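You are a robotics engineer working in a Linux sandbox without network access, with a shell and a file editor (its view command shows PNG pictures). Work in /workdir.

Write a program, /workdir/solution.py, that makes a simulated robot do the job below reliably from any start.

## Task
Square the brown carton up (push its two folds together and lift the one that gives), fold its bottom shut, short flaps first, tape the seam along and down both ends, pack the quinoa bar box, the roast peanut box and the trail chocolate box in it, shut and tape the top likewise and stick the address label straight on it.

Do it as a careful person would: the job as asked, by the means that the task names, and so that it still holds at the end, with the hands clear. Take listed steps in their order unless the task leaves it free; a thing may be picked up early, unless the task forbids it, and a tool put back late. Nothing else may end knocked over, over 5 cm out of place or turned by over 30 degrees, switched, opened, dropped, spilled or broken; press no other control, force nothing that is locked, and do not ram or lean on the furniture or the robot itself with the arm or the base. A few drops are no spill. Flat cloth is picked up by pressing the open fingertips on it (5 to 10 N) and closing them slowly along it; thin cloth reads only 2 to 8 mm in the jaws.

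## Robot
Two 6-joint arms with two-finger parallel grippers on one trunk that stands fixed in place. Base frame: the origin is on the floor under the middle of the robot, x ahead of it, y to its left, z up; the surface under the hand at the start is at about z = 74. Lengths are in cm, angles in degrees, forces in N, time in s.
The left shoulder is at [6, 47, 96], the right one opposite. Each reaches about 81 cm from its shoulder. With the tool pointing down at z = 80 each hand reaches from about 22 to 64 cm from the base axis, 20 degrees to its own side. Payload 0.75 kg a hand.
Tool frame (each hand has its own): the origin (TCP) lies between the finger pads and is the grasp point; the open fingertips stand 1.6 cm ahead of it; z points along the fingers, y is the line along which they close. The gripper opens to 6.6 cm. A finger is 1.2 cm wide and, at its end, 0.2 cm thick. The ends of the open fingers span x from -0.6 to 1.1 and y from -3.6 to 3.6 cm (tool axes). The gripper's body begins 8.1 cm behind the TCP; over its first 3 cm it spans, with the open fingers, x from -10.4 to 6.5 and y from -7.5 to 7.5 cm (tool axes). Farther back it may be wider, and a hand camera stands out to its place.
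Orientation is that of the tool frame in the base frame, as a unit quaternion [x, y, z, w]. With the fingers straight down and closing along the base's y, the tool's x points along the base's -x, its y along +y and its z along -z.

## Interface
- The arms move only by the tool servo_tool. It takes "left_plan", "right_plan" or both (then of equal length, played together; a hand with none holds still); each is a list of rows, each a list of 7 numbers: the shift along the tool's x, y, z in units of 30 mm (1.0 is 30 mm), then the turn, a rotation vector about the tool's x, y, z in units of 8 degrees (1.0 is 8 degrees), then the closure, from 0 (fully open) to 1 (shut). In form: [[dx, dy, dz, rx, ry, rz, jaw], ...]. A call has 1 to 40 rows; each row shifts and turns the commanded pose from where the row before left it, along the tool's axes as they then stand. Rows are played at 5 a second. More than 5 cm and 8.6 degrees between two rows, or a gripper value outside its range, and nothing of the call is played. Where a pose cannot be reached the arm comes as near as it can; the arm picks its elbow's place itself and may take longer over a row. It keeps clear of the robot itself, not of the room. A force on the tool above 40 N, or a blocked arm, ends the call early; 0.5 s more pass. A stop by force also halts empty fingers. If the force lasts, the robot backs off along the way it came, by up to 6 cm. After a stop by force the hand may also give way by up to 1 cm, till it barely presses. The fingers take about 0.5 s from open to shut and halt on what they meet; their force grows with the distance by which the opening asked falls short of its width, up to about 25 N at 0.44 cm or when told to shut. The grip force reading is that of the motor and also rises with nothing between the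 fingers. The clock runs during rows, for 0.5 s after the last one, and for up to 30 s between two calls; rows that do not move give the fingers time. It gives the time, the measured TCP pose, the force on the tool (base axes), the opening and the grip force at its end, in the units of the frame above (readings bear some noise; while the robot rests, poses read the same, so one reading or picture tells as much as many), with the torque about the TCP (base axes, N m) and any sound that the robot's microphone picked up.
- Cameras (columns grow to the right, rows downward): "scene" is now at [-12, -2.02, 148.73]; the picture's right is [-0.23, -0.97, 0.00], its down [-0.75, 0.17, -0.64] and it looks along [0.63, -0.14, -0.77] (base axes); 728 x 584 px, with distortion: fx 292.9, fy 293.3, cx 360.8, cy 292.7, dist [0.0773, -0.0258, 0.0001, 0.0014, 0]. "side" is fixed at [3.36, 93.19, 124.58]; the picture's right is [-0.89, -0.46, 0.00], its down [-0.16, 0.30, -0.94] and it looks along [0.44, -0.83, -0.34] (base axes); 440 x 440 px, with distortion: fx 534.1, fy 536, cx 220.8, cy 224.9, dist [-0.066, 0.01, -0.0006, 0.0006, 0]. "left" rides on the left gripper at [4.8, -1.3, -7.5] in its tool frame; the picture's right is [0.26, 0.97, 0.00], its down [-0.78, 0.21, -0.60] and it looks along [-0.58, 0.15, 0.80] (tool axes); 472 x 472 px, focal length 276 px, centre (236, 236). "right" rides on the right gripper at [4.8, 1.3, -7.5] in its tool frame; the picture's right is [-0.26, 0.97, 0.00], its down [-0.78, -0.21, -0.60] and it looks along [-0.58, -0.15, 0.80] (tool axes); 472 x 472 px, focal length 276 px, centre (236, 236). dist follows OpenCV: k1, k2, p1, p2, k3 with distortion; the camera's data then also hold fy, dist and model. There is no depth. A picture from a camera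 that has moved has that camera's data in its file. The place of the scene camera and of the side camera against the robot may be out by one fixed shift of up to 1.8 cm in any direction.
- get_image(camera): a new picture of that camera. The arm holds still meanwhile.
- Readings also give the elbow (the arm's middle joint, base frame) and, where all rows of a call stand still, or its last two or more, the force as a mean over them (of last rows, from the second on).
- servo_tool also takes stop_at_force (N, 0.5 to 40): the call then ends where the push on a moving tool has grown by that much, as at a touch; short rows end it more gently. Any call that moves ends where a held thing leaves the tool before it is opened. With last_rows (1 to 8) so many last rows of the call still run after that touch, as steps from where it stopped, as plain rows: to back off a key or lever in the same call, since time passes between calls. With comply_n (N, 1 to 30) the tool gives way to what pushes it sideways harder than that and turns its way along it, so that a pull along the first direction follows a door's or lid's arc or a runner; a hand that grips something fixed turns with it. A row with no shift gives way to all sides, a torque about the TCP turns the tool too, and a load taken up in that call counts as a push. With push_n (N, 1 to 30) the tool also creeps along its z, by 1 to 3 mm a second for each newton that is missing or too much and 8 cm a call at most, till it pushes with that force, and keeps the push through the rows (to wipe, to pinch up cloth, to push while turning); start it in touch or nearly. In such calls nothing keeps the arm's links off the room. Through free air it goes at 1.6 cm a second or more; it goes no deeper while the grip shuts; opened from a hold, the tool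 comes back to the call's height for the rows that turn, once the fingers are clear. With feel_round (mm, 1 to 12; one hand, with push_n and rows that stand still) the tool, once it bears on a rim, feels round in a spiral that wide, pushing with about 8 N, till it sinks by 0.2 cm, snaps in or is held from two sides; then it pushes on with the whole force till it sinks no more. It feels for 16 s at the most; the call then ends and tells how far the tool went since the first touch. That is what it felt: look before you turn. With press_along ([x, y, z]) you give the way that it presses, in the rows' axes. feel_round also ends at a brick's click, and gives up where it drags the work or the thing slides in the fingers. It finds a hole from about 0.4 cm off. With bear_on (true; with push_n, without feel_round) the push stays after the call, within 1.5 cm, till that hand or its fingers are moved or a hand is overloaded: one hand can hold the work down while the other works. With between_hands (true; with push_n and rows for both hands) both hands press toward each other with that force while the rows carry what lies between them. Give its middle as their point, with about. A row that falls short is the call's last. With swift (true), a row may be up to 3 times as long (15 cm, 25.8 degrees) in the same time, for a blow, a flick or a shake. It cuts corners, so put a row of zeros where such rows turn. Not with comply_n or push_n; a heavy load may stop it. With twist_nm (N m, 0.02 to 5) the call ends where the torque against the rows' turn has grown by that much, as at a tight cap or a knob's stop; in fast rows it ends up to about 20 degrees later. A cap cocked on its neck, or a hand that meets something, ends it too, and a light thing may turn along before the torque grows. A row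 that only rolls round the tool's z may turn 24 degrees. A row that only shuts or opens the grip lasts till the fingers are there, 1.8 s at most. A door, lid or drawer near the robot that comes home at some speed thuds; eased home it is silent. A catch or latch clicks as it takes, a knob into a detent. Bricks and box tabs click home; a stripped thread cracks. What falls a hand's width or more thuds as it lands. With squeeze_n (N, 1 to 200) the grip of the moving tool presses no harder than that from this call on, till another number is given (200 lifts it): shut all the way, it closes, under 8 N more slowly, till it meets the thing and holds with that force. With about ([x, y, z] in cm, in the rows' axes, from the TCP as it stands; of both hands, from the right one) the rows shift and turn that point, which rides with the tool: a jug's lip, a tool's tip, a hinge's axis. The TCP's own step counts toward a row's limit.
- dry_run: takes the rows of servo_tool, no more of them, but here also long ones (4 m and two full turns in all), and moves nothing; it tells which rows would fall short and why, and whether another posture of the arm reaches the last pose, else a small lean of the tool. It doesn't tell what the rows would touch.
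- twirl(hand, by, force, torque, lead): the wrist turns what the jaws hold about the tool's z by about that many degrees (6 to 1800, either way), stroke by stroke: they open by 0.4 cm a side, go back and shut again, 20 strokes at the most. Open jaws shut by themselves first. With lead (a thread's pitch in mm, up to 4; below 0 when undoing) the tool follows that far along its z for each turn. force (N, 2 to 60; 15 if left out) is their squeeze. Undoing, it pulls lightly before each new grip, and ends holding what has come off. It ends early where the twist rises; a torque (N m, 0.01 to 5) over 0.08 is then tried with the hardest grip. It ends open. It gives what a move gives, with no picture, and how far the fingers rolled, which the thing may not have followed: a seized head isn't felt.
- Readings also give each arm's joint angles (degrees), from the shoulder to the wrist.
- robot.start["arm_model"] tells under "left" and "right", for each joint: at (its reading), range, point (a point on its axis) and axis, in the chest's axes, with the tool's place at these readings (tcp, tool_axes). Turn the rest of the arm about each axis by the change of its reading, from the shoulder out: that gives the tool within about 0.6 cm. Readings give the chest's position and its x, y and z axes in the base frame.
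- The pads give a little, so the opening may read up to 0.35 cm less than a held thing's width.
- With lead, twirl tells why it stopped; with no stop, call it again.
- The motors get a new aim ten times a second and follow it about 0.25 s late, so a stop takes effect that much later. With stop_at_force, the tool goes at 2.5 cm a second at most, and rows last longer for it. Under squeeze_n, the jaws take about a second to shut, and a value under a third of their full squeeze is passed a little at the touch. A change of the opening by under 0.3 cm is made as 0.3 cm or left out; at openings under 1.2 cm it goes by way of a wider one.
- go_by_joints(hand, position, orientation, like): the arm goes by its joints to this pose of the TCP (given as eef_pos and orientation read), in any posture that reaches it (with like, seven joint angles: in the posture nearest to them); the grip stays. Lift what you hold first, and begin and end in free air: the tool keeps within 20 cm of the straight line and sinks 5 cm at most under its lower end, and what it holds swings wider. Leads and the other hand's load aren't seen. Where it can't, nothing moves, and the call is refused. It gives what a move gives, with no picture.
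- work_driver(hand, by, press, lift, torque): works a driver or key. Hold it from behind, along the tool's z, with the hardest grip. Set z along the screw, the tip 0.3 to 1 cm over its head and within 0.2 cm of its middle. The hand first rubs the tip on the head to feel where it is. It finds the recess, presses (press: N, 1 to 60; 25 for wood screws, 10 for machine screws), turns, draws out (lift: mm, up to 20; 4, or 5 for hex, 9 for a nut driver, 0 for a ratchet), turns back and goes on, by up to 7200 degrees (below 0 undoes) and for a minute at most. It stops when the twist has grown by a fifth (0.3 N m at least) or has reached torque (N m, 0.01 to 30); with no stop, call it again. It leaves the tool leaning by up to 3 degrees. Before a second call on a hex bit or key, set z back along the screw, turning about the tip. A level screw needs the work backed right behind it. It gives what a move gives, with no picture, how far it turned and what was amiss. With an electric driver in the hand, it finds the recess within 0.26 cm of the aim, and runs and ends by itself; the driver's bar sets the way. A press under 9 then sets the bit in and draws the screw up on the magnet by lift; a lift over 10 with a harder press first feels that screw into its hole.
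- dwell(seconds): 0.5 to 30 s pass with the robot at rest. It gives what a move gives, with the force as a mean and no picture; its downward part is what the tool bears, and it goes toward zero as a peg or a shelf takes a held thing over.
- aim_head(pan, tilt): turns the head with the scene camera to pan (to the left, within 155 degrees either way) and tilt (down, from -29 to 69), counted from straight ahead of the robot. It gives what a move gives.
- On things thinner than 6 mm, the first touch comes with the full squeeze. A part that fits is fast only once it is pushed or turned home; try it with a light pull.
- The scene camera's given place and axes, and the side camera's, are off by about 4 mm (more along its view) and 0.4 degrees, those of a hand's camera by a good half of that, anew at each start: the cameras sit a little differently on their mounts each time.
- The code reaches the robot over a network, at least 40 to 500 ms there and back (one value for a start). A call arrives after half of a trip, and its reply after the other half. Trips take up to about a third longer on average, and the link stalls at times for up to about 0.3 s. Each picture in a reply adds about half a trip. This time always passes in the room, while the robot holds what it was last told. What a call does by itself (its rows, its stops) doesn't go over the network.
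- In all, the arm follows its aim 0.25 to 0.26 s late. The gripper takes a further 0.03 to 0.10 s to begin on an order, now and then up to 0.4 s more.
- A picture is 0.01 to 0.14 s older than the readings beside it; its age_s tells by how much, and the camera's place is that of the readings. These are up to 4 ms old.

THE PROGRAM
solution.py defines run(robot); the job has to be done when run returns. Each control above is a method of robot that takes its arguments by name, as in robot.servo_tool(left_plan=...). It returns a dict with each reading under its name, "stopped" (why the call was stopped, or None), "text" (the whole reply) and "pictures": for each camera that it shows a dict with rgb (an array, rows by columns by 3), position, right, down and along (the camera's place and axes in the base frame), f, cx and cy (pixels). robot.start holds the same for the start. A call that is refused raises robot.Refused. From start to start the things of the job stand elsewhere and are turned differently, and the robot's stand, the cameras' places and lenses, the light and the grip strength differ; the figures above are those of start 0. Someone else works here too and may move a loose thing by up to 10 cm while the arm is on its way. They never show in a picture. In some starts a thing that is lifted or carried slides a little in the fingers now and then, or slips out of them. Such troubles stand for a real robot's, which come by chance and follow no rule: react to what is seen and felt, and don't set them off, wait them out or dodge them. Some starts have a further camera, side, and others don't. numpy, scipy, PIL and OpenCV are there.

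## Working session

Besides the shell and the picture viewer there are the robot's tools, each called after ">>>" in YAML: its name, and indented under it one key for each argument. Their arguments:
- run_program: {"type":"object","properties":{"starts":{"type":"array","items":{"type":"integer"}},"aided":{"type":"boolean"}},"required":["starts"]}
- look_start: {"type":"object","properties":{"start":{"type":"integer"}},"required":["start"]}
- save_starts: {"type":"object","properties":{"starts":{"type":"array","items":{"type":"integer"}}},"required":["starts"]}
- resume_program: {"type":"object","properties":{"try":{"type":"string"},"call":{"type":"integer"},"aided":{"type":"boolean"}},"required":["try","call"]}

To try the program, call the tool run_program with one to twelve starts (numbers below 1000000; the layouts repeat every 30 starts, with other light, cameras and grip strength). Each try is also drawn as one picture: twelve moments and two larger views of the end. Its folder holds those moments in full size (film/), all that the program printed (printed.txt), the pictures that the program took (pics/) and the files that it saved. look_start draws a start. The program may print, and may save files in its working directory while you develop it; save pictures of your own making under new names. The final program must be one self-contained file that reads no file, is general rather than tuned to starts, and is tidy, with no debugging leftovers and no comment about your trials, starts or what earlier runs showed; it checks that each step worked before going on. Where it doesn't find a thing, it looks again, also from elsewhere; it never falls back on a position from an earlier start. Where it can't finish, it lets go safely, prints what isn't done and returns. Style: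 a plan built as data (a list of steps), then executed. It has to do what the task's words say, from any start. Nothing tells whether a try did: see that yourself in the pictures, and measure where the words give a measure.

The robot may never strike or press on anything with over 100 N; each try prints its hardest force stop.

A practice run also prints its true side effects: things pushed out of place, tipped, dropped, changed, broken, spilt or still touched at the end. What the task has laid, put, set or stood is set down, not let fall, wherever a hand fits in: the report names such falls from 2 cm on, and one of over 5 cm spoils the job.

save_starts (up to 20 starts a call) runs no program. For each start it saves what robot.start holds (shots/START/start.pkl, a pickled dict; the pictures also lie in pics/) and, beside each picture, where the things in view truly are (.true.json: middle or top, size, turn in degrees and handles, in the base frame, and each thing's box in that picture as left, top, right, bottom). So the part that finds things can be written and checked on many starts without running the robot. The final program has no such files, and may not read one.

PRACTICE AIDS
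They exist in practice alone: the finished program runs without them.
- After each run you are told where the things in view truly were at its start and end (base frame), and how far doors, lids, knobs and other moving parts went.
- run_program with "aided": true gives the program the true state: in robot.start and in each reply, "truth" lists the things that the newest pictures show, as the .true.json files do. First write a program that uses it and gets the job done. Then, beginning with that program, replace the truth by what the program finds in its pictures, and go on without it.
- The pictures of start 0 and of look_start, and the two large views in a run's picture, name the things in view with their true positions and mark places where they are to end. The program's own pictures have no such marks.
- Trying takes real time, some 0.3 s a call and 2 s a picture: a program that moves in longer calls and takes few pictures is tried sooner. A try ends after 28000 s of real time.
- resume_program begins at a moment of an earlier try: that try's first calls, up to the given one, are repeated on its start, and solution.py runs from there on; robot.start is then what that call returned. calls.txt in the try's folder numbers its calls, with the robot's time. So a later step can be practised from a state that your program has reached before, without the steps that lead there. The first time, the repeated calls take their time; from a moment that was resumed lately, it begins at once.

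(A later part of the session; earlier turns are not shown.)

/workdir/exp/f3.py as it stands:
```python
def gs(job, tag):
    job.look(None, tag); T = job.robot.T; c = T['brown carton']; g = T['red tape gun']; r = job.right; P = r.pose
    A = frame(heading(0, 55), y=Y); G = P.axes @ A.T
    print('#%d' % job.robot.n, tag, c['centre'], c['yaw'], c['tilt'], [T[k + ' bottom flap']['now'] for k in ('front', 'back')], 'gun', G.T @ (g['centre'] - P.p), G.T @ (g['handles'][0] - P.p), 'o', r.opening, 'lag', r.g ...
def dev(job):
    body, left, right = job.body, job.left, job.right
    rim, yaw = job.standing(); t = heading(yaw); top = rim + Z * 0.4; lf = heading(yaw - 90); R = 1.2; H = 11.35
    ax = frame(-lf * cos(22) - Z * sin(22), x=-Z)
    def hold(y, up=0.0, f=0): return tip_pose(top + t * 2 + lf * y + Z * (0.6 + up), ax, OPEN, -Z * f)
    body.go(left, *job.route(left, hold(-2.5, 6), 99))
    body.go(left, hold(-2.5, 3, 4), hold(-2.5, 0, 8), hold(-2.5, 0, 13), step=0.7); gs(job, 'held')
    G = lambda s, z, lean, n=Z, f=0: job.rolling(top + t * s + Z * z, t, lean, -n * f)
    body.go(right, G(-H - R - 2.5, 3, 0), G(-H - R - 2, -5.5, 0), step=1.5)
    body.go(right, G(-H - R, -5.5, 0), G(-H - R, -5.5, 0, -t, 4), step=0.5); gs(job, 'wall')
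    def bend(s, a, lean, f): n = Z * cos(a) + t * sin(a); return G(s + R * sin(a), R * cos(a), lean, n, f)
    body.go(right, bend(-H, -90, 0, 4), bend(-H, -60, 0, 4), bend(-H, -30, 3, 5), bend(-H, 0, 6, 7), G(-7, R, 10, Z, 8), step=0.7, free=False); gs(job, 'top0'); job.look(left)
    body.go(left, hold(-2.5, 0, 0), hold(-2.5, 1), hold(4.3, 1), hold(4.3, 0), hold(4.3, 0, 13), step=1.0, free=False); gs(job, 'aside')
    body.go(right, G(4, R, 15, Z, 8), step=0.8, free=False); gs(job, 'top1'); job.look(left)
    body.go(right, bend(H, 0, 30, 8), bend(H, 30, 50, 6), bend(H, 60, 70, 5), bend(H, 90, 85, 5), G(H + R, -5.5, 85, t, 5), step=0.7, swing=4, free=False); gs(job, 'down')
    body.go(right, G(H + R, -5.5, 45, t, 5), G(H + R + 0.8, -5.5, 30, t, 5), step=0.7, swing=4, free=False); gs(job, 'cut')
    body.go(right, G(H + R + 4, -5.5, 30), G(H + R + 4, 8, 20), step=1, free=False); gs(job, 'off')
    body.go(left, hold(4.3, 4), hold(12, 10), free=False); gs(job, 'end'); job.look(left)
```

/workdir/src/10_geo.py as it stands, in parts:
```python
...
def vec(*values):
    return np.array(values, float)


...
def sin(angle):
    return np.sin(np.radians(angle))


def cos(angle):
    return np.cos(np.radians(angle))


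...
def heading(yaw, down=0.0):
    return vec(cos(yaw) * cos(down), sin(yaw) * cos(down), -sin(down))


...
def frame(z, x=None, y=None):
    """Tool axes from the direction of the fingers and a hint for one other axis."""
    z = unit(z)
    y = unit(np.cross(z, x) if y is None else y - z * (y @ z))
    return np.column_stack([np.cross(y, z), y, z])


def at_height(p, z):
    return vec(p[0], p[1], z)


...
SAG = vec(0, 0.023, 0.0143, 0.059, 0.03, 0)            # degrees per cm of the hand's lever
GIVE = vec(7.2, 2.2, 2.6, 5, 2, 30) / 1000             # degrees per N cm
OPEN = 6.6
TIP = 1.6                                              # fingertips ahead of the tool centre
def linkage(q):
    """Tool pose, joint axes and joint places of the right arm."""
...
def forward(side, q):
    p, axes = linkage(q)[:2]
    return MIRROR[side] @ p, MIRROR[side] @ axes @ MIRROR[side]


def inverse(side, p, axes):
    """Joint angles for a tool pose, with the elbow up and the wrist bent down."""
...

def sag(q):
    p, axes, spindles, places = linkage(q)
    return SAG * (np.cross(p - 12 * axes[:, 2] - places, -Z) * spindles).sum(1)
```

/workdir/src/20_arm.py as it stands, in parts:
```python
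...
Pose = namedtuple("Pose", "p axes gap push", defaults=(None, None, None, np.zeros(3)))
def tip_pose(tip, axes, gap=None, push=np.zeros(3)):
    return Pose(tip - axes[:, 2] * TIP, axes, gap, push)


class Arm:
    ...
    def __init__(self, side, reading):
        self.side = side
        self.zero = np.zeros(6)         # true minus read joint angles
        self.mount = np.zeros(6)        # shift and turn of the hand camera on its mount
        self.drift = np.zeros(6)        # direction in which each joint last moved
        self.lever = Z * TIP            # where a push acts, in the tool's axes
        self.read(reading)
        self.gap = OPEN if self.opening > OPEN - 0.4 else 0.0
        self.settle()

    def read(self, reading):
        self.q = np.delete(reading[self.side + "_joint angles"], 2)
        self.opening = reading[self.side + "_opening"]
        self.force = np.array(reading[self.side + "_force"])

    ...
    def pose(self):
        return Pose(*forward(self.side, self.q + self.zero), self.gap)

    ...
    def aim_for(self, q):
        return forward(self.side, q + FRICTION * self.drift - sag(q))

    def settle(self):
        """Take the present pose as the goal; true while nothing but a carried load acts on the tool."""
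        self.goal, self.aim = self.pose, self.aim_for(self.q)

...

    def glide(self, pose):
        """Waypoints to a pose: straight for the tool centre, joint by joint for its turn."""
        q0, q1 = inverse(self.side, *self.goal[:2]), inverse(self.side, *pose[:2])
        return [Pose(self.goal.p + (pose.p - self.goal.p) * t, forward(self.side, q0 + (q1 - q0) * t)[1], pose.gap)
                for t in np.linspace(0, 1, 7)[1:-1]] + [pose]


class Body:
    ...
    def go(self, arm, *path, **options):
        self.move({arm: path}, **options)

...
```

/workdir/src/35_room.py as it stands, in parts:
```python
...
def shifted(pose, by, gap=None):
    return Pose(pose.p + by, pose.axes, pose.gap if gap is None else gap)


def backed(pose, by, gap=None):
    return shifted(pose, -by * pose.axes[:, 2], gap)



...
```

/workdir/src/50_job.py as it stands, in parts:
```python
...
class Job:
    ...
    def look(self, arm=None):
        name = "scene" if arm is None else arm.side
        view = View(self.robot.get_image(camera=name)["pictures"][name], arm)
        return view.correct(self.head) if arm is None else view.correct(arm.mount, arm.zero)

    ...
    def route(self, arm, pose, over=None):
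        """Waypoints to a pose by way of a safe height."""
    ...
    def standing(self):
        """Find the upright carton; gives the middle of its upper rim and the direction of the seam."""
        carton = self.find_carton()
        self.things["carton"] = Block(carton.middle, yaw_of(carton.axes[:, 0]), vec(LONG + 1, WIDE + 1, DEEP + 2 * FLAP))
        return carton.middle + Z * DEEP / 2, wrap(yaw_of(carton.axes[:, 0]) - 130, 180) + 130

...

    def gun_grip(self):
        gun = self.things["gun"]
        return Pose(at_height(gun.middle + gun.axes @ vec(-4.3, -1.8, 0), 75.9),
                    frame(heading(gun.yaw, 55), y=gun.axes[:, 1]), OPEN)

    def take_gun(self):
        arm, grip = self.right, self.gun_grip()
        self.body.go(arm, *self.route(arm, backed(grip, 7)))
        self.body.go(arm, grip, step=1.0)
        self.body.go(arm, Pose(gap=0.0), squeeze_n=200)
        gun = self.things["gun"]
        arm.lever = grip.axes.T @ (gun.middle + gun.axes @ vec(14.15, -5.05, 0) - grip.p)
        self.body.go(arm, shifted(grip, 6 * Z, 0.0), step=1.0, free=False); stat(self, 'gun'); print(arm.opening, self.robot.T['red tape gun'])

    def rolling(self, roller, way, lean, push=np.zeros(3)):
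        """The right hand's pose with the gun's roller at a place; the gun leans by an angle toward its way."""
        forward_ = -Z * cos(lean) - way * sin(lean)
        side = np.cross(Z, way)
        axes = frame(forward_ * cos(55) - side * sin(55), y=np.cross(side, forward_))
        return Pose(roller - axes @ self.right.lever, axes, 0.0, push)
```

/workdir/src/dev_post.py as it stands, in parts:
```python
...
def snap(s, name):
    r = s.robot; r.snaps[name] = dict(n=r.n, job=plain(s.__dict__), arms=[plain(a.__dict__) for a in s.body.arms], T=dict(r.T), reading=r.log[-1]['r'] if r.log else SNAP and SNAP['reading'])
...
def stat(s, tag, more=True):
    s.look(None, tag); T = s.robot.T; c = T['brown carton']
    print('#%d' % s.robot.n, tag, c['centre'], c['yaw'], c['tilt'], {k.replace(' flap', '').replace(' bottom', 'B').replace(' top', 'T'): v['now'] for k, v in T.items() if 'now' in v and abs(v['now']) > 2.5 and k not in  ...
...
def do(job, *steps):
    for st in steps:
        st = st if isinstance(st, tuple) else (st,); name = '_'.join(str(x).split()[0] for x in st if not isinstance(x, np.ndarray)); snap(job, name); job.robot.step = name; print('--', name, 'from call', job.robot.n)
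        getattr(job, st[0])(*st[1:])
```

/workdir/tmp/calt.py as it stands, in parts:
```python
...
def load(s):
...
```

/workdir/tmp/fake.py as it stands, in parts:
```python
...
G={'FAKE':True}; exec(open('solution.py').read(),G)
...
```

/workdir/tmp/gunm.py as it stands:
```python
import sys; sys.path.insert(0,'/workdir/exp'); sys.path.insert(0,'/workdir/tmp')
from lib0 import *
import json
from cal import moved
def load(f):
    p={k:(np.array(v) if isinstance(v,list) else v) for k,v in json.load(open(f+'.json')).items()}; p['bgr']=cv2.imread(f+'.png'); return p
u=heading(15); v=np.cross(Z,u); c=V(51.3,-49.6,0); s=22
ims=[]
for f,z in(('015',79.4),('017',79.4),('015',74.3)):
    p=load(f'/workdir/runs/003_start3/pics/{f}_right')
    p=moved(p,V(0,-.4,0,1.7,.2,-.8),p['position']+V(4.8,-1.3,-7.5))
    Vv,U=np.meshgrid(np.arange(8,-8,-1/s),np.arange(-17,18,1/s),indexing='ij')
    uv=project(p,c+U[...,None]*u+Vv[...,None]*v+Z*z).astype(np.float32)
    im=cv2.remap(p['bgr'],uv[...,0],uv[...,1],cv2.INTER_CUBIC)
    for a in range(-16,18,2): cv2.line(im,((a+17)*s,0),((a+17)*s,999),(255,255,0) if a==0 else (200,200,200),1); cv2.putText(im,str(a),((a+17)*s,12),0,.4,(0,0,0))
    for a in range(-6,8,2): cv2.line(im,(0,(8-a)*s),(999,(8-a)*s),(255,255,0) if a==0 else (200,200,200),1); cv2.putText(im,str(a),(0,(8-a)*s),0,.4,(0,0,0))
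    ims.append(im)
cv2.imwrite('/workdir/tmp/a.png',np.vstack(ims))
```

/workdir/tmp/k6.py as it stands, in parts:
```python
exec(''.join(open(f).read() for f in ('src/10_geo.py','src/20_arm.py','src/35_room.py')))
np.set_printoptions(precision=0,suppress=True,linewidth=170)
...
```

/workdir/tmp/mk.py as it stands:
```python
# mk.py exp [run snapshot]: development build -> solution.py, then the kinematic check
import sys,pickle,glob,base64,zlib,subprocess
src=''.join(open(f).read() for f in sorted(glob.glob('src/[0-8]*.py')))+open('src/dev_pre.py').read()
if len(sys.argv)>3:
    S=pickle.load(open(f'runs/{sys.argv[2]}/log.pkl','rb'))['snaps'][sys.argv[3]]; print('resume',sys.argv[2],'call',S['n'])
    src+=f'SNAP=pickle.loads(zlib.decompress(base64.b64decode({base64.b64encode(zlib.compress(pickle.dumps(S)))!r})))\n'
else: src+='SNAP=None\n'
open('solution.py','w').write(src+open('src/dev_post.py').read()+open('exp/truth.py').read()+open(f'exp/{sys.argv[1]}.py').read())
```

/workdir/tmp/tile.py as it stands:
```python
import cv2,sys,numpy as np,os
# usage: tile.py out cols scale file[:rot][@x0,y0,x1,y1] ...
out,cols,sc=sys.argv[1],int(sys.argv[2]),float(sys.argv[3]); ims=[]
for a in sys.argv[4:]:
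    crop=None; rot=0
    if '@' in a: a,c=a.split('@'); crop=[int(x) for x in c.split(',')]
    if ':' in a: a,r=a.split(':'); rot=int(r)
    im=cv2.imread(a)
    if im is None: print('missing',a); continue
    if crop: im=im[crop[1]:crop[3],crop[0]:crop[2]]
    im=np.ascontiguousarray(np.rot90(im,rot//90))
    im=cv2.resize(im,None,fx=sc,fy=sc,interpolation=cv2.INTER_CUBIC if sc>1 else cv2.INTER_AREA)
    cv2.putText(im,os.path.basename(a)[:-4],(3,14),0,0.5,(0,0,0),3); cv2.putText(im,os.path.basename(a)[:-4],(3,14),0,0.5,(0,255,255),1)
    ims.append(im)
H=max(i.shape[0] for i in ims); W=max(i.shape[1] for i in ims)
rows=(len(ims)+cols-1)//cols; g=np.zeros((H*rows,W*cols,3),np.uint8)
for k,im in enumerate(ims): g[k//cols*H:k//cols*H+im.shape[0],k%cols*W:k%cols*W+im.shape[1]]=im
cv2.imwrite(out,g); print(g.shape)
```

```bash
cd /workdir && python3 - <<'E'
s=open('src/50_job.py').read()
i=s.index('    def gun_grip(self):')
s=s[:i]+'''    def gun_grip(self):
        gun = self.things["gun"]
        return Pose(at_height(gun.middle + gun.axes @ vec(-4.3, -1.8, 0), 75.9),
                    frame(heading(gun.yaw, 52), y=-gun.axes[:, 1]), OPEN)

    def gun_lift(self):
        """Joint angles with the gun just above its place, and high above it."""
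        low = shifted(self.gun_grip(), 2.5 * Z)
        q = inverse("right", *low[:2])
        return q, np.r_[inverse("right", low.p + vec(-5, 0, 20), low.axes)[:3], q[3:]]

    def take_gun(self):
        arm, grip = self.right, self.gun_grip()
        ready = backed(grip, 7)
        self.body.go(arm, *arm.through(np.r_[self.gun_lift()[1][:3], inverse("right", *ready[:2])[3:]], inverse("right", *ready[:2])))
        self.body.go(arm, grip, step=1.0)
        self.body.go(arm, Pose(gap=0.0), squeeze_n=200)
        gun = self.things["gun"]
        arm.lever = grip.axes.T @ (gun.middle + gun.axes @ vec(14.15, -5.05, 0) - grip.p)
        self.gun_hold = grip.axes.T @ gun.axes
        self.body.go(arm, *arm.through(*self.gun_lift()), step=1.5, free=False); stat(self, 'gun'); print(arm.opening, self.robot.T['red tape gun'])

    def rolling(self, roller, way, lean, push=np.zeros(3)):
        """The right hand's pose with the gun's roller at a place; the gun leans by an angle toward its way."""
        ahead, side = -Z * cos(lean) - way * sin(lean), np.cross(Z, way)
        axes = np.column_stack([ahead, np.cross(side, ahead), side]) @ self.gun_hold.T
        return Pose(roller - axes @ self.right.lever, axes, 0.0, push)
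'''
open('src/50_job.py','w').write(s)
s=open('src/20_arm.py').read()
s=s.replace('''    def glide(self, pose):''','''    def through(self, *stops):
        """Waypoints that take the joints evenly from one set of angles to the next."""
        stops = [inverse(self.side, *self.pose[:2]), *stops]
        return [Pose(*forward(self.side, q)) for a, b in zip(stops, stops[1:])
                for q in np.linspace(a, b, int(abs(b - a).max() / 6) + 2)[1:]]

    def glide(self, pose):''')
open('src/20_arm.py','w').write(s)
s=open('exp/f3.py').read()
s=s.replace("A = frame(heading(0, 55), y=Y); G = P.axes @ A.T","G = P.axes @ job.gun_hold")
s=s.replace("    rim, yaw = job.standing(); t","    do(job, 'take_gun'); snap(job, 'tape')\n    rim, yaw = job.standing(); t")
s=s.replace("    body.go(right, G(-H - R - 2.5, 3, 0), G(","    body.go(right, *right.through(inverse('right', *G(-H - R - 2, 7, 0)[:2]))); gs(job, 'over')\n    body.go(right, G(")
open('exp/f3.py','w').write(s)
E
python3 tmp/mk.py f3 034_start3 take_gun && python3 tmp/fake.py
```

```text
resume 034_start3 call 164
kinematics ok
```

>>> resume_program:
  try: "034_start3"
  call: 164
  aided: true

```text
start 3: the program ran to its end; ended at 410 s after 10 calls; force stops 0; side effects: parcel gun is still touched; parcel back is still touched; parcel front bottom is still touched; parcel back bottom is still touched; picture: runs/035_start3/film.png
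truly, at the start (base frame, cm): brown carton middle [51.4, -16.3, 74.2], turned -88.0 degrees; quinoa bar box middle [41.2, 2.2, 75.9], turned -38.0 degrees; brown carton inside top [46.9, -16.4, 81.8], turned -88.0 degrees; roast peanut box middle [41.7, 12.8, 76.0], turned -13.0 degrees; trail chocolate box middle [53.0, 5.4, 75.5], turned -83.0 degrees; address label middle [62.7, 4.5, 81.5], turned -84.0 degrees; brown carton back wall middle [51.9, -31.2, 75.1], turned to 178.0 degrees (shut 90.0, open 0.0); brown carton back bottom flap middle [43.0, -31.5, 75.1], turned to 0.0 degrees (shut 90.0, open 0.0); brown carton right bottom flap middle [43.5, -35.0, 74.4], turned to -0.0 degrees (shut 90.0, open 0.0); brown carton back top flap middle [60.7, -31.0, 75.1], turned to 0.0 degrees (shut 90.0, open 0.0); red tape gun middle [51.3, -49.6, 76.9], turned 15.0 degrees; brown carton front bottom flap middle [42.5, -16.5, 74.2], turned to 0.0 degrees (shut 90.0, open 0.0); brown carton left wall middle [51.3, -12.8, 74.8], turned to 2.0 degrees (shut 90.0, open 0.0); brown carton left bottom flap middle [42.8, -13.0, 74.8], turned to 0.0 degrees (shut 90.0, open 0.0); brown carton front top flap middle [60.3, -16.0, 74.2], turned to 0.0 degrees (shut 90.0, open 0.0); brown carton left top flap middle [59.8, -12.5, 74.8], turned to 0.0 degrees (shut 90.0, open 0.0)
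truly, at the end (base frame, cm): brown carton middle [39.0, -19.9, 86.6], turned -18.0 degrees; quinoa bar box middle [46.2, 27.0, 75.9], turned -90.0 degrees; brown carton inside top [41.3, -12.6, 91.1], turned -18.0 degrees; roast peanut box middle [36.9, 26.8, 76.0], turned -90.0 degrees; trail chocolate box middle [56.0, 27.2, 75.5], turned -90.0 degrees; address label middle [62.7, 4.5, 81.5], turned -84.0 degrees; brown carton front bottom flap middle [40.1, -16.2, 91.7], turned to 90.3 degrees (shut 90.0, open 0.0); brown carton left bottom flap middle [34.5, -10.5, 91.3], turned to 90.0 degrees (shut 90.0, open 0.0); brown carton back bottom flap middle [42.9, -9.0, 91.9], turned to 87.1 degrees (shut 90.0, open 0.0); red tape gun middle [53.1, -52.5, 109.6], turned 15.0 degrees; brown carton right bottom flap middle [48.6, -14.7, 91.3], turned to 90.0 degrees (shut 90.0, open 0.0); brown carton left wall middle [30.9, -9.2, 86.6], turned to 88.1 degrees (shut 90.0, open 0.0); brown carton back wall middle [44.1, -5.4, 86.6], turned to 91.9 degrees (shut 90.0, open 0.0); brown carton front top flap middle [39.0, -19.8, 77.8], turned to 1.6 degrees (shut 90.0, open 0.0); brown carton left top flap middle [30.9, -9.2, 78.2], turned to -0.0 degrees (shut 90.0, open 0.0); brown carton back top flap middle [44.1, -5.5, 77.8], turned to 1.7 degrees (shut 90.0, open 0.0)
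truly, parts that move: brown carton back wall turns from 90 (shut) to 0 (open) degrees: 178 at the start, 88.9 to 178 on the way, 91.9 at the end; brown carton back bottom flap turns from 90 (shut) to 0 (open) degrees: 0 at the start, -0.7 to 90.3 on the way, 87.1 at the end; brown carton right bottom flap turns from 90 (shut) to 0 (open) degrees: -0 at the start, -0 to 146 on the way, 90 at the end; brown carton back top flap turns from 90 (shut) to 0 (open) degrees: 0 at the start, 0 to 1.7 on the way, 1.7 at the end; brown carton front bottom flap turns from 90 (shut) to 0 (open) degrees: 0 at the start, -2 to 90.3 on the way, 90.3 at the end; brown carton left wall turns from 90 (shut) to 0 (open) degrees: 2 at the start, 2 to 91.1 on the way, 88.1 at the end; brown carton left bottom flap turns from 90 (shut) to 0 (open) degrees: 0 at the start, 0 to 147 on the way, 90 at the end; brown carton front top flap turns from 90 (shut) to 0 (open) degrees: 0 at the start, 0 to 2.6 on the way, 1.6 at the end
-- take_gun from call 164
#170 gun [39.0, -19.7, 86.6] -18.0 90 {'backB': 53.1, 'rightB': 88.4, 'frontB': 53.1, 'left wall': 88.3, 'leftB': 89.0} L tip[ 29.8  44.1 102.8] lag[ 0.2 -0.1 -0.4] F[3. 0. 0.] R tip[ 51.5 -55.6 107.3] lag[-0.1  0.1  0.7] F[ 1.  1. -7.]
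2.19 {'name': 'red tape gun', 'centre': [53.1, -52.5, 109.6], 'size': [30.7, 12.5, 5.8], 'yaw': 15.0, 'tilt': 30, 'foot_top_z': [99.3, 119.9], 'handles': [[44.9, -56.4, 106.7]]}
#174 held [39.0, -19.9, 86.6] -18.0 90 [90.3, 87.1] gun [4.3 2.1 0.2] [-4.8  0.3  1.9] o 2.19 lag [-0.2 -0.1  1. ] [ 1.  0. -6.] L [ 0.2  0.1 -0.1] [ 0.  0. 16.]
>> #174 Trouble('the right arm cannot reach that far') [('move', 226)] raise Trouble(f"the {arm.side} arm cannot reach that far") L tip[ 38.7 -14.3  92.7] lag[ 0.2  0.1 -0.1] F[ 0.  0. 16.] R tip[ 51.5 -55.7 107.4] lag[0. 0. 0.] F[ 1.  0. -6.]
end at call 174
```

```bash
cd /workdir && python3 - <<'E'
exec(''.join(open(f).read() for f in ('src/10_geo.py','src/20_arm.py','src/35_room.py')))
import pickle
np.set_printoptions(precision=1,suppress=True,linewidth=170)
L=pickle.load(open('runs/035_start3/log.pkl','rb')); z=L['snaps']['end']['arms'][1]['zero']; print(z)
for e in L['log']: print(e['n'],np.delete(e['r']['right_joint angles'],2), inverse('right',*e['goal']['right'][:2]))
S=L['snaps']['end']; print(S['job']['carton'], L['snaps'].keys())
E
python3 tmp/mk.py f3 035_start3 tape; sed -i "s/do(job, 'take_gun'); snap(job, 'tape')/pass/" solution.py; python3 tmp/fake.py
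```

```text
[-0.8 -0.  -0.1  0.9  0.7  0.8]
165 [-19.3   3.3 133.7 100.9  20.5  47.6] [-20.2   3.3 133.6 100.6  21.5  49. ]
166 [-19.9  14.4 137.5 100.8  20.6  47.7] [-20.9  14.3 137.5 100.6  21.5  49. ]
167 [-15.3  28.8 129.3 120.3  21.4  30.4] [-16.2  28.8 129.1 120.9  21.8  31.7]
168 [-15.3  28.9 129.  119.9  21.4  30.9] [-16.1  28.8 129.2 121.2  22.1  31.2]
169 [-18.4 -12.6 128.  109.1  18.9  41.2] [-19.2 -13.3 127.8 110.8  19.9  42.5]
172 [-18.5 -12.7 128.  109.   18.9  41.3] [-19.2 -13.3 127.8 110.8  19.9  42.5]
173 [-18.5 -12.7 128.  109.   18.9  41.3] [-19.2 -13.3 127.8 110.8  19.9  42.5]
('Carton', array([ 41.6, -12.5,  86.6]), array([[ 1. ,  0.3,  0. ],
       [-0.3,  1. ,  0. ],
       [-0. , -0. ,  1. ]])) dict_keys(['take_gun', 'tape', 'end'])
resume 035_start3 call 170
>> #176 Trouble('the right arm cannot reach that far') [('move', 226)]  L tip[ 38.5 -13.7  89.1] lag[ 0.3 -0.5  3.4] F[3. 0. 0.] R tip[ 59.  -16.3 118.1] lag[0. 0. 0.] F[ 1.  1. -7.]
end at call 176
```

```bash
cd /workdir && sed -i "s/    do(job, 'take_gun'); snap(job, 'tape')//; s/G(-H - R - 2, 7, 0)/G(-H - R - 2, 2, 0)/" exp/f3.py && python3 tmp/mk.py f3 035_start3 tape && python3 tmp/fake.py
```

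```text
resume 035_start3 call 170
kinematics ok
```

>>> resume_program:
  try: "035_start3"
  call: 170
  aided: true

```text
start 3: the program ran to its end; ended at 461 s after 27 calls; force stops 0; side effects: parcel gun is still touched; picture: runs/036_start3/film.png
truly, at the start (base frame, cm): brown carton middle [51.4, -16.3, 74.2], turned -88.0 degrees; quinoa bar box middle [41.2, 2.2, 75.9], turned -38.0 degrees; brown carton inside top [46.9, -16.4, 81.8], turned -88.0 degrees; roast peanut box middle [41.7, 12.8, 76.0], turned -13.0 degrees; trail chocolate box middle [53.0, 5.4, 75.5], turned -83.0 degrees; address label middle [62.7, 4.5, 81.5], turned -84.0 degrees; brown carton back wall middle [51.9, -31.2, 75.1], turned to 178.0 degrees (shut 90.0, open 0.0); brown carton back bottom flap middle [43.0, -31.5, 75.1], turned to 0.0 degrees (shut 90.0, open 0.0); brown carton right bottom flap middle [43.5, -35.0, 74.4], turned to -0.0 degrees (shut 90.0, open 0.0); brown carton back top flap middle [60.7, -31.0, 75.1], turned to 0.0 degrees (shut 90.0, open 0.0); red tape gun middle [51.3, -49.6, 76.9], turned 15.0 degrees; brown carton front bottom flap middle [42.5, -16.5, 74.2], turned to 0.0 degrees (shut 90.0, open 0.0); brown carton left wall middle [51.3, -12.8, 74.8], turned to 2.0 degrees (shut 90.0, open 0.0); brown carton left bottom flap middle [42.8, -13.0, 74.8], turned to 0.0 degrees (shut 90.0, open 0.0); brown carton front top flap middle [60.3, -16.0, 74.2], turned to 0.0 degrees (shut 90.0, open 0.0); brown carton left top flap middle [59.8, -12.5, 74.8], turned to 0.0 degrees (shut 90.0, open 0.0)
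truly, at the end (base frame, cm): brown carton middle [34.0, -10.1, 86.6], turned -44.0 degrees; quinoa bar box middle [46.2, 27.0, 75.9], turned -90.0 degrees; brown carton inside top [39.3, -4.5, 91.1], turned -44.0 degrees; roast peanut box middle [36.9, 26.8, 76.0], turned -90.0 degrees; trail chocolate box middle [56.0, 27.2, 75.5], turned -90.0 degrees; address label middle [62.7, 4.5, 81.5], turned -84.0 degrees; red tape gun middle [24.7, -7.8, 115.4], turned -53.0 degrees; brown carton back bottom flap middle [43.0, -1.6, 94.0], turned to 53.1 degrees (shut 90.0, open 0.0); brown carton front bottom flap middle [36.1, -7.8, 94.0], turned to 53.3 degrees (shut 90.0, open 0.0); brown carton left bottom flap middle [34.1, 0.2, 91.4], turned to 89.1 degrees (shut 90.0, open 0.0); brown carton back wall middle [45.1, 0.6, 86.6], turned to 92.6 degrees (shut 90.0, open 0.0); brown carton left wall middle [31.5, 3.0, 86.6], turned to 87.4 degrees (shut 90.0, open 0.0); brown carton back top flap middle [44.7, 0.2, 77.8], turned to 7.6 degrees (shut 90.0, open 0.0); brown carton left top flap middle [31.5, 2.9, 78.1], turned to 0.6 degrees (shut 90.0, open 0.0); brown carton front top flap middle [34.0, -10.1, 77.8], turned to -0.0 degrees (shut 90.0, open 0.0); label feeder middle [65.3, 4.8, 77.7], turned -84.0 degrees
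truly, parts that move: brown carton back wall turns from 90 (shut) to 0 (open) degrees: 178 at the start, 88.7 to 178 on the way, 92.6 at the end; brown carton back bottom flap turns from 90 (shut) to 0 (open) degrees: 0 at the start, 0 to 87.3 on the way, 53.1 at the end; brown carton right bottom flap turns from 90 (shut) to 0 (open) degrees: -0 at the start, -0 to 90.1 on the way, 89.5 at the end; brown carton back top flap turns from 90 (shut) to 0 (open) degrees: 0 at the start, 0 to 18.1 on the way, 7.6 at the end; brown carton front bottom flap turns from 90 (shut) to 0 (open) degrees: 0 at the start, 0 to 90.3 on the way, 53.3 at the end; brown carton left wall turns from 90 (shut) to 0 (open) degrees: 2 at the start, 2 to 91.3 on the way, 87.4 at the end; brown carton left bottom flap turns from 90 (shut) to 0 (open) degrees: 0 at the start, 0 to 90 on the way, 89.1 at the end; brown carton front top flap turns from 90 (shut) to 0 (open) degrees: 0 at the start, 0 to 1.9 on the way, -0 at the end
#174 held [39.0, -19.9, 86.6] -17.0 90 [90.3, 87.2] gun [4.3 2.1 0.2] [-4.8  0.3  1.9] o 2.19 lag [-0.2 -0.1  1. ] [ 1.  0. -7.] L [ 0.1  0.1 -0.2] [ 1. -1. 16.]
#176 over [39.0, -19.9, 86.6] -17.0 90 [90.3, 87.3] gun [4.3 1.6 0. ] [-5.  -0.2  1.7] o 2.19 lag [-0.1 -0.1 -0.9] [-6. -1. -6.] L [ 0.1  0.1 -0.2] [-0. -1. 18.]
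#179 wall [39.0, -19.9, 86.6] -17.0 90 [90.3, 87.3] gun [4.2 1.6 0.1] [-4.9 -0.2  1.8] o 2.19 lag [-0.1  0.4  0.4] [ 9.  1. -4.] L [ 0.1  0.1 -0.2] [ 1. -1. 18.]
#181 top0 [39.0, -19.9, 86.6] -17.0 90 [90.3, 87.3] gun [4.1 1.9 0.1] [-4.8 -0.9  1.7] o 2.37 lag [-2.3  2.7  0.9] [12.  1. -2.] L [ 0.1  0.1 -0.2] [-0.  0. 17.]
#184 aside [37.1, -13.3, 86.6] -29.0 90 [77.4, 76.4] gun [4.2 1.7 0.2] [-4.9 -0.6  1.8] o 2.29 lag [-0.4  1.1  0.9] [ 6.  2. -2.] L [ 1.5  1.2 -1.5] [-4.  0. 24.]
#186 top1 [33.8, -11.0, 86.8] -40.0 92 [83.8, 82.6] gun [3.8 1.5 1.5] [-5.3 -0.2 -0.8] o 2.19 lag [0.3 0.4 0.9] [ 4.  4. -1.] L [ 0.9  0.6 -0.9] [-4. -0. 24.]
#190 down [34.0, -10.9, 87.1] -40.0 93 [84.6, 83.4] gun [3.5 1.7 1.6] [-5.6 -0.1 -0.5] o 2.19 lag [-1.3  0.8 -0. ] [ 1. -3. -2.] L [ 0.6  0.4 -0.9] [-2.  1. 24.]
#192 cut [34.0, -10.9, 87.1] -40.0 93 [84.6, 83.5] gun [3.7 1.5 1.5] [-5.5 -0.3 -0.7] o 2.19 lag [-1.7  1.1 -0.3] [ 0.  2. -7.] L [ 0.6  0.4 -0.9] [-1.  1. 24.]
#194 off [34.0, -10.9, 87.1] -40.0 93 [84.7, 83.5] gun [3.7 1.5 1.5] [-5.4 -0.2 -0.8] o 2.19 lag [0.5 0.1 0.1] [-1. -4. -6.] L [ 0.6  0.4 -0.9] [-1.  0. 23.]
#196 end [34.0, -10.1, 86.6] -44.0 90 [53.3, 53.1] gun [3.7 1.5 1.5] [-5.3 -0.2 -0.7] o 2.19 lag [0.4 0.1 0.1] [ 0. -4. -7.] L [-0.2 -0.1  0.5] [ 6. -4. -0.]
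end at call 197
```

```bash
cd /workdir/runs/036_start3 && ls *.png; B=@230,0,500,400; python3 ../../tmp/tile.py ../../tmp/a.png 5 1.4 176sover.png$B 179swall.png$B 181stop0.png$B 184saside.png$B 186stop1.png$B 190sdown.png$B 192scut.png$B 194soff.png$B 196send.png$B; python3 ../../tmp/tile.py ../../tmp/b.png 3 1.2 182l.png:180 187l.png:180 197l.png:180
```

```text
171s.png
174sheld.png
176sover.png
179swall.png
181stop0.png
182l.png
184saside.png
186stop1.png
187l.png
190sdown.png
192scut.png
194soff.png
196send.png
197l.png
film.png
(1120, 1890, 3)
(566, 1698, 3)
```

View /workdir/tmp/a.png

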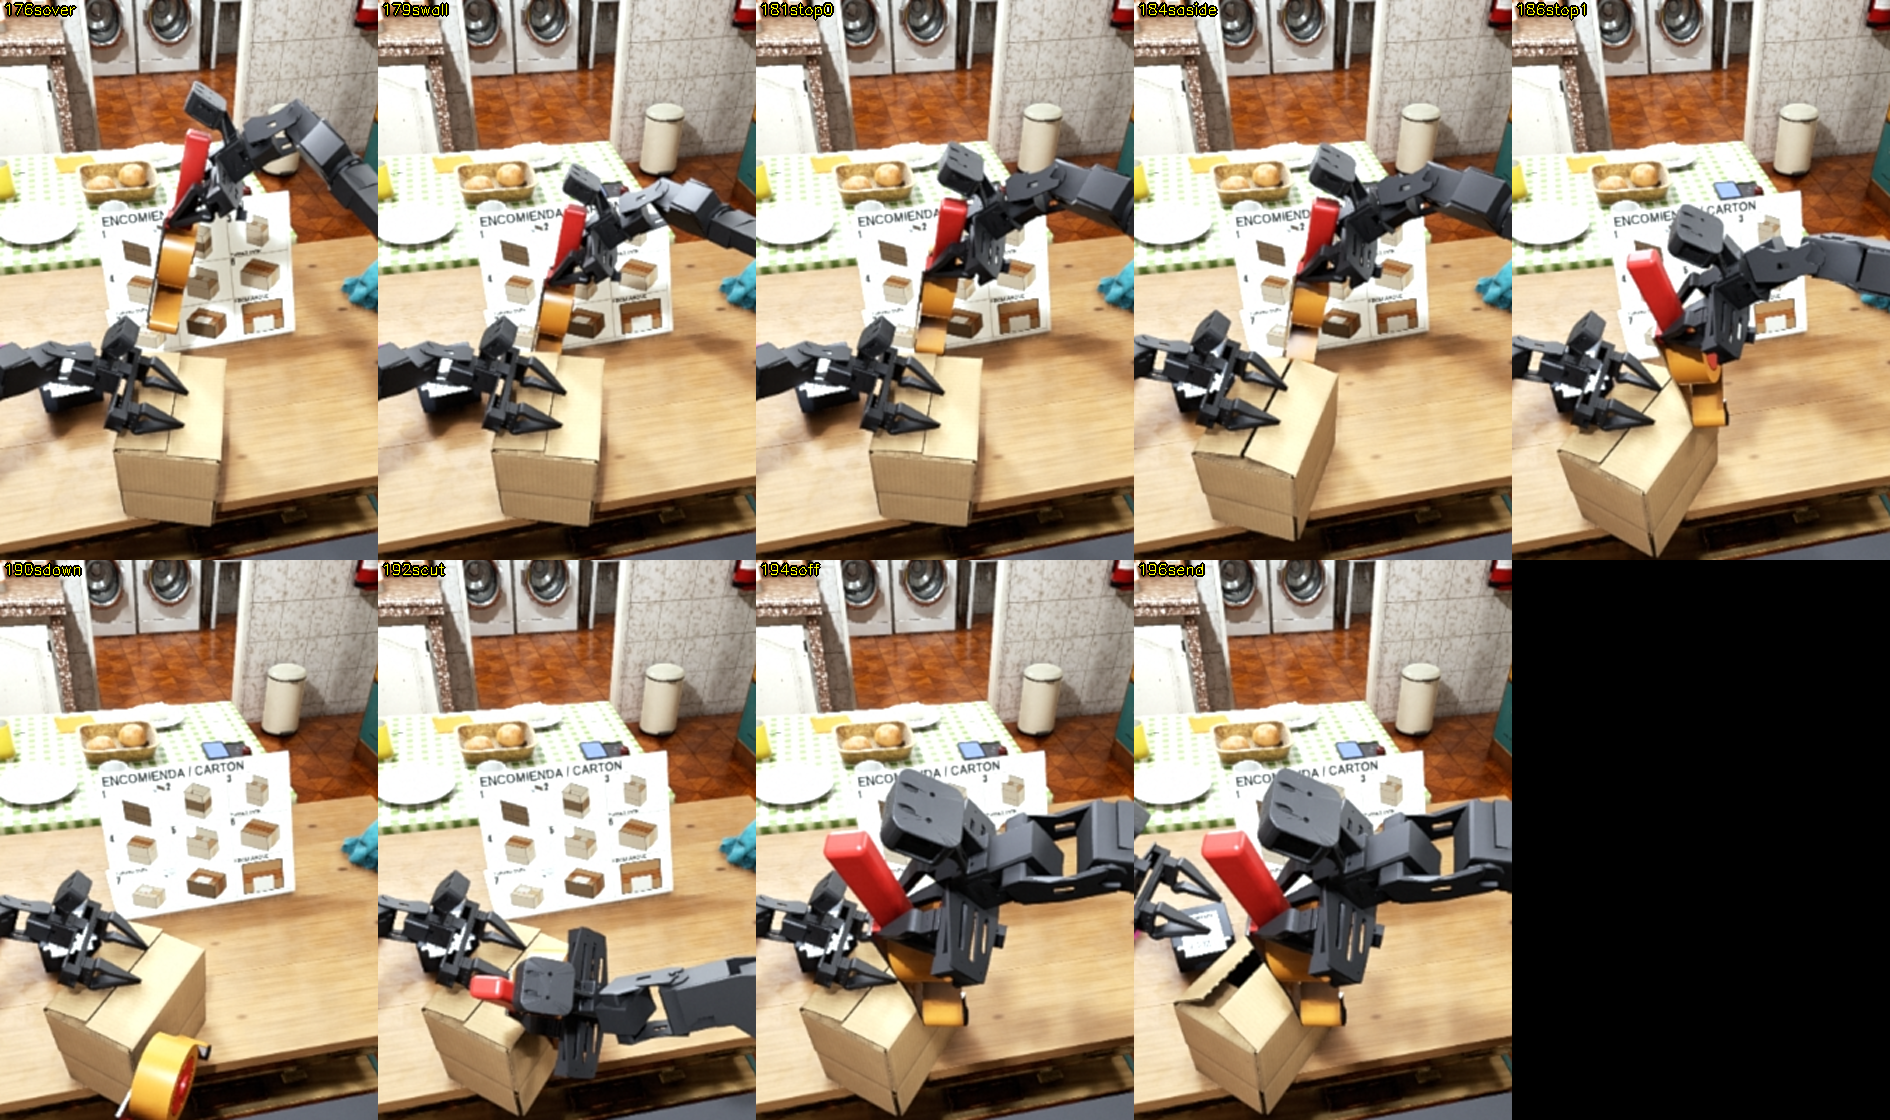

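View /workdir/tmp/b.png

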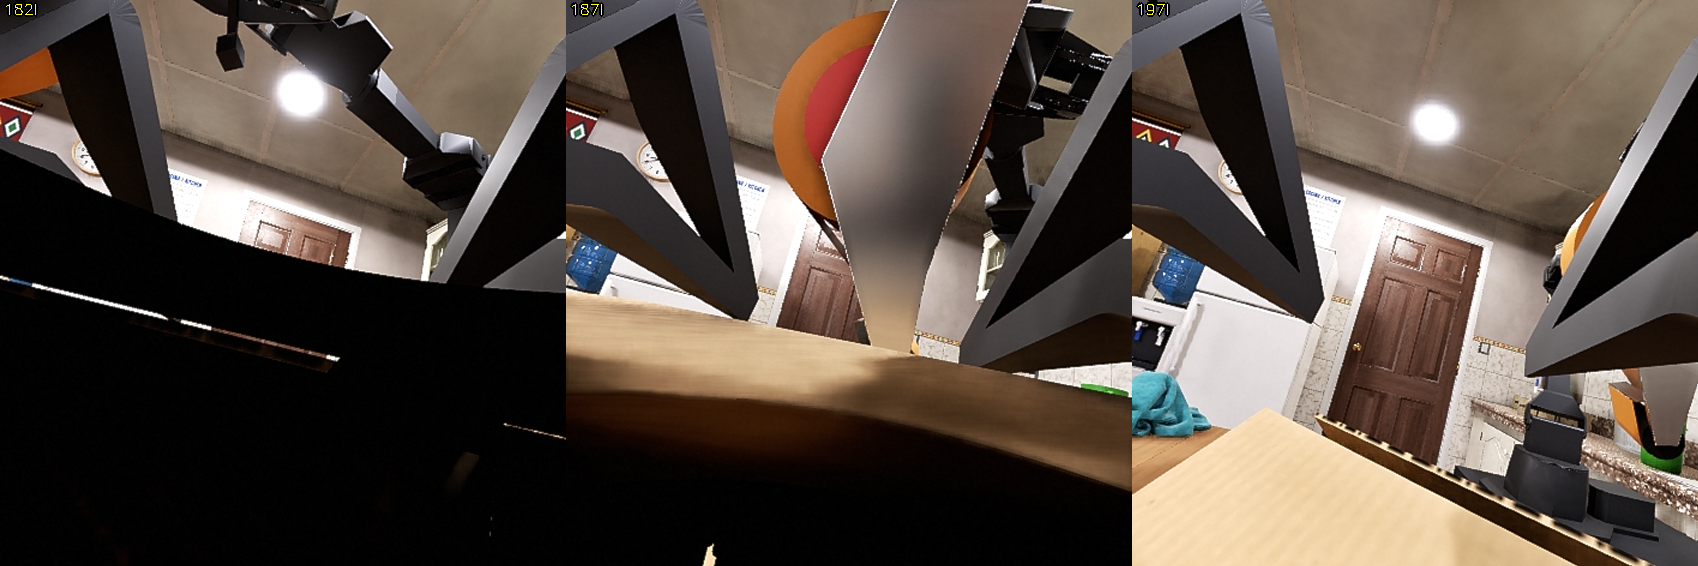

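```bash
cd /workdir && python3 tmp/gunm.py; python3 tmp/tile.py tmp/b.png 2 2 runs/003_start3/pics/015_right.png:180 runs/003_start3/pics/017_right.png:180; ls runs/003_start3/pics | grep png | tr '\n' ' '
```

```text
(944, 1888, 3)
000_left.png 000_right.png 000_scene.png 000_side.png 006_right.png 009_right.png 011_right.png 015_right.png 017_right.png 021_right.png 023_right.png 028_right.png 031_left.png 032_side.png 035_scene.png 
```

View /workdir/tmp/a.png

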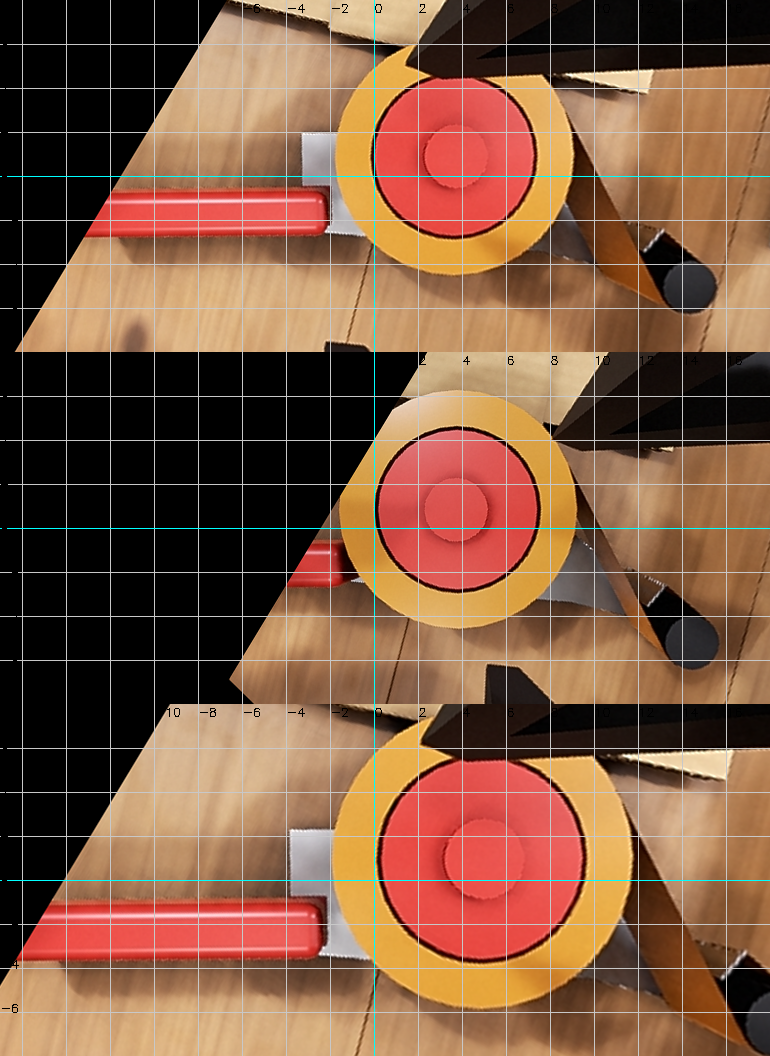

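```bash
cd /workdir && python3 - <<'E'
s=open('src/20_arm.py').read()
s=s.replace('''        self.lever = Z * TIP            # where a push acts, in the tool's axes
''','''        self.lever = Z * TIP            # where a push acts, in the tool's axes
        self.load = 0.0                 # weight in the hand
''')
s=s.replace("FRICTION * self.drift - sag(q))","FRICTION * self.drift - sag(q, self.load))")
open('src/20_arm.py','w').write(s)
s=open('src/10_geo.py').read()
s=s.replace('''def sag(q):
    p, axes, spindles, places = linkage(q)
    return SAG * (np.cross(p - 12 * axes[:, 2] - places, -Z) * spindles).sum(1)''','''def sag(q, load=0.0):
    """How far the joints yield to the weight of the hand and of its load."""
    p, axes, spindles, places = linkage(q)
    return (np.cross(SAG[:, None] * (p - 12 * axes[:, 2] - places) + GIVE[:, None] * load * (p - places), -Z) * spindles).sum(1)''')
open('src/10_geo.py','w').write(s)
s=open('src/50_job.py').read()
s=s.replace("        self.gun_hold = grip.axes.T @ gun.axes\n","        self.gun_hold, arm.load = grip.axes.T @ gun.axes, 4.0\n")
open('src/50_job.py','w').write(s)
E
cat > exp/f4.py <<'E'
def gs(job, tag):
    job.look(None, tag); T = job.robot.T; c = T['brown carton']; g = T['red tape gun']; r = job.right; P = r.pose
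    G = P.axes @ job.gun_hold
    print('#%d' % job.robot.n, tag, c['centre'], c['yaw'], c['tilt'], [T[k + ' bottom flap']['now'] for k in ('front', 'back')], 'gun', G.T @ (g['centre'] - P.p), G.T @ (g['handles'][0] - P.p), 'o', r.opening, 'lag', r.goal.p + r.goal.axes @ r.lever - P.p - P.axes @ r.lever, r.force.round(), 'L', job.left.lag, job.left.force.round(), [k for k in job.robot.fresh if 'tape' in k and 'gun' not in k] or '')
def dev(job):
    body, left, right = job.body, job.left, job.right
    right.aim = right.aim; right.load = 4.0; right.settle()
    rim, yaw = job.standing(); t = heading(yaw); top = rim + Z * 0.4; lf = heading(yaw - 90); R = 1.2; H = 11.35
    ax = frame(-lf * cos(24) - Z * sin(24), x=-Z)
    def hold(y, up=0.0, f=0): return tip_pose(top + t * 6.5 + lf * y + Z * (0.6 + up), ax, OPEN, -Z * f)
    body.go(left, *job.route(left, hold(-2.5, 6), 99))
    body.go(left, hold(-2.5, 3, 4), hold(-2.5, 0, 8), hold(-2.5, 0, 13), step=0.7); gs(job, 'held')
    G = lambda s, z, lean, n=Z, f=0: job.rolling(top + t * s + Z * z, t, lean, -n * f)
    body.go(right, *right.through(inverse('right', *G(-10, 4.5, 12)[:2]))); gs(job, 'over'); snap(job, 'over')
    body.go(right, G(-10, R, 12), G(-10, R, 12, Z, 8), step=0.5); gs(job, 'down')
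    body.go(right, G(-6, R, 12, Z, 8), step=0.7, free=False); gs(job, 'r8')
    body.go(right, G(-6, R, 12, Z, 16), G(-2, R, 12, Z, 16), step=0.7, free=False); gs(job, 'r16')
    body.go(right, G(-2, R, 12, Z, 0), G(-2, 6, 12), step=0.7, free=False); gs(job, 'up')
    body.go(left, hold(-2.5, 6), hold(12, 10), free=False); gs(job, 'end')
E
python3 tmp/mk.py f4 035_start3 tape && python3 tmp/fake.py
```

```text
resume 035_start3 call 170
kinematics ok
```

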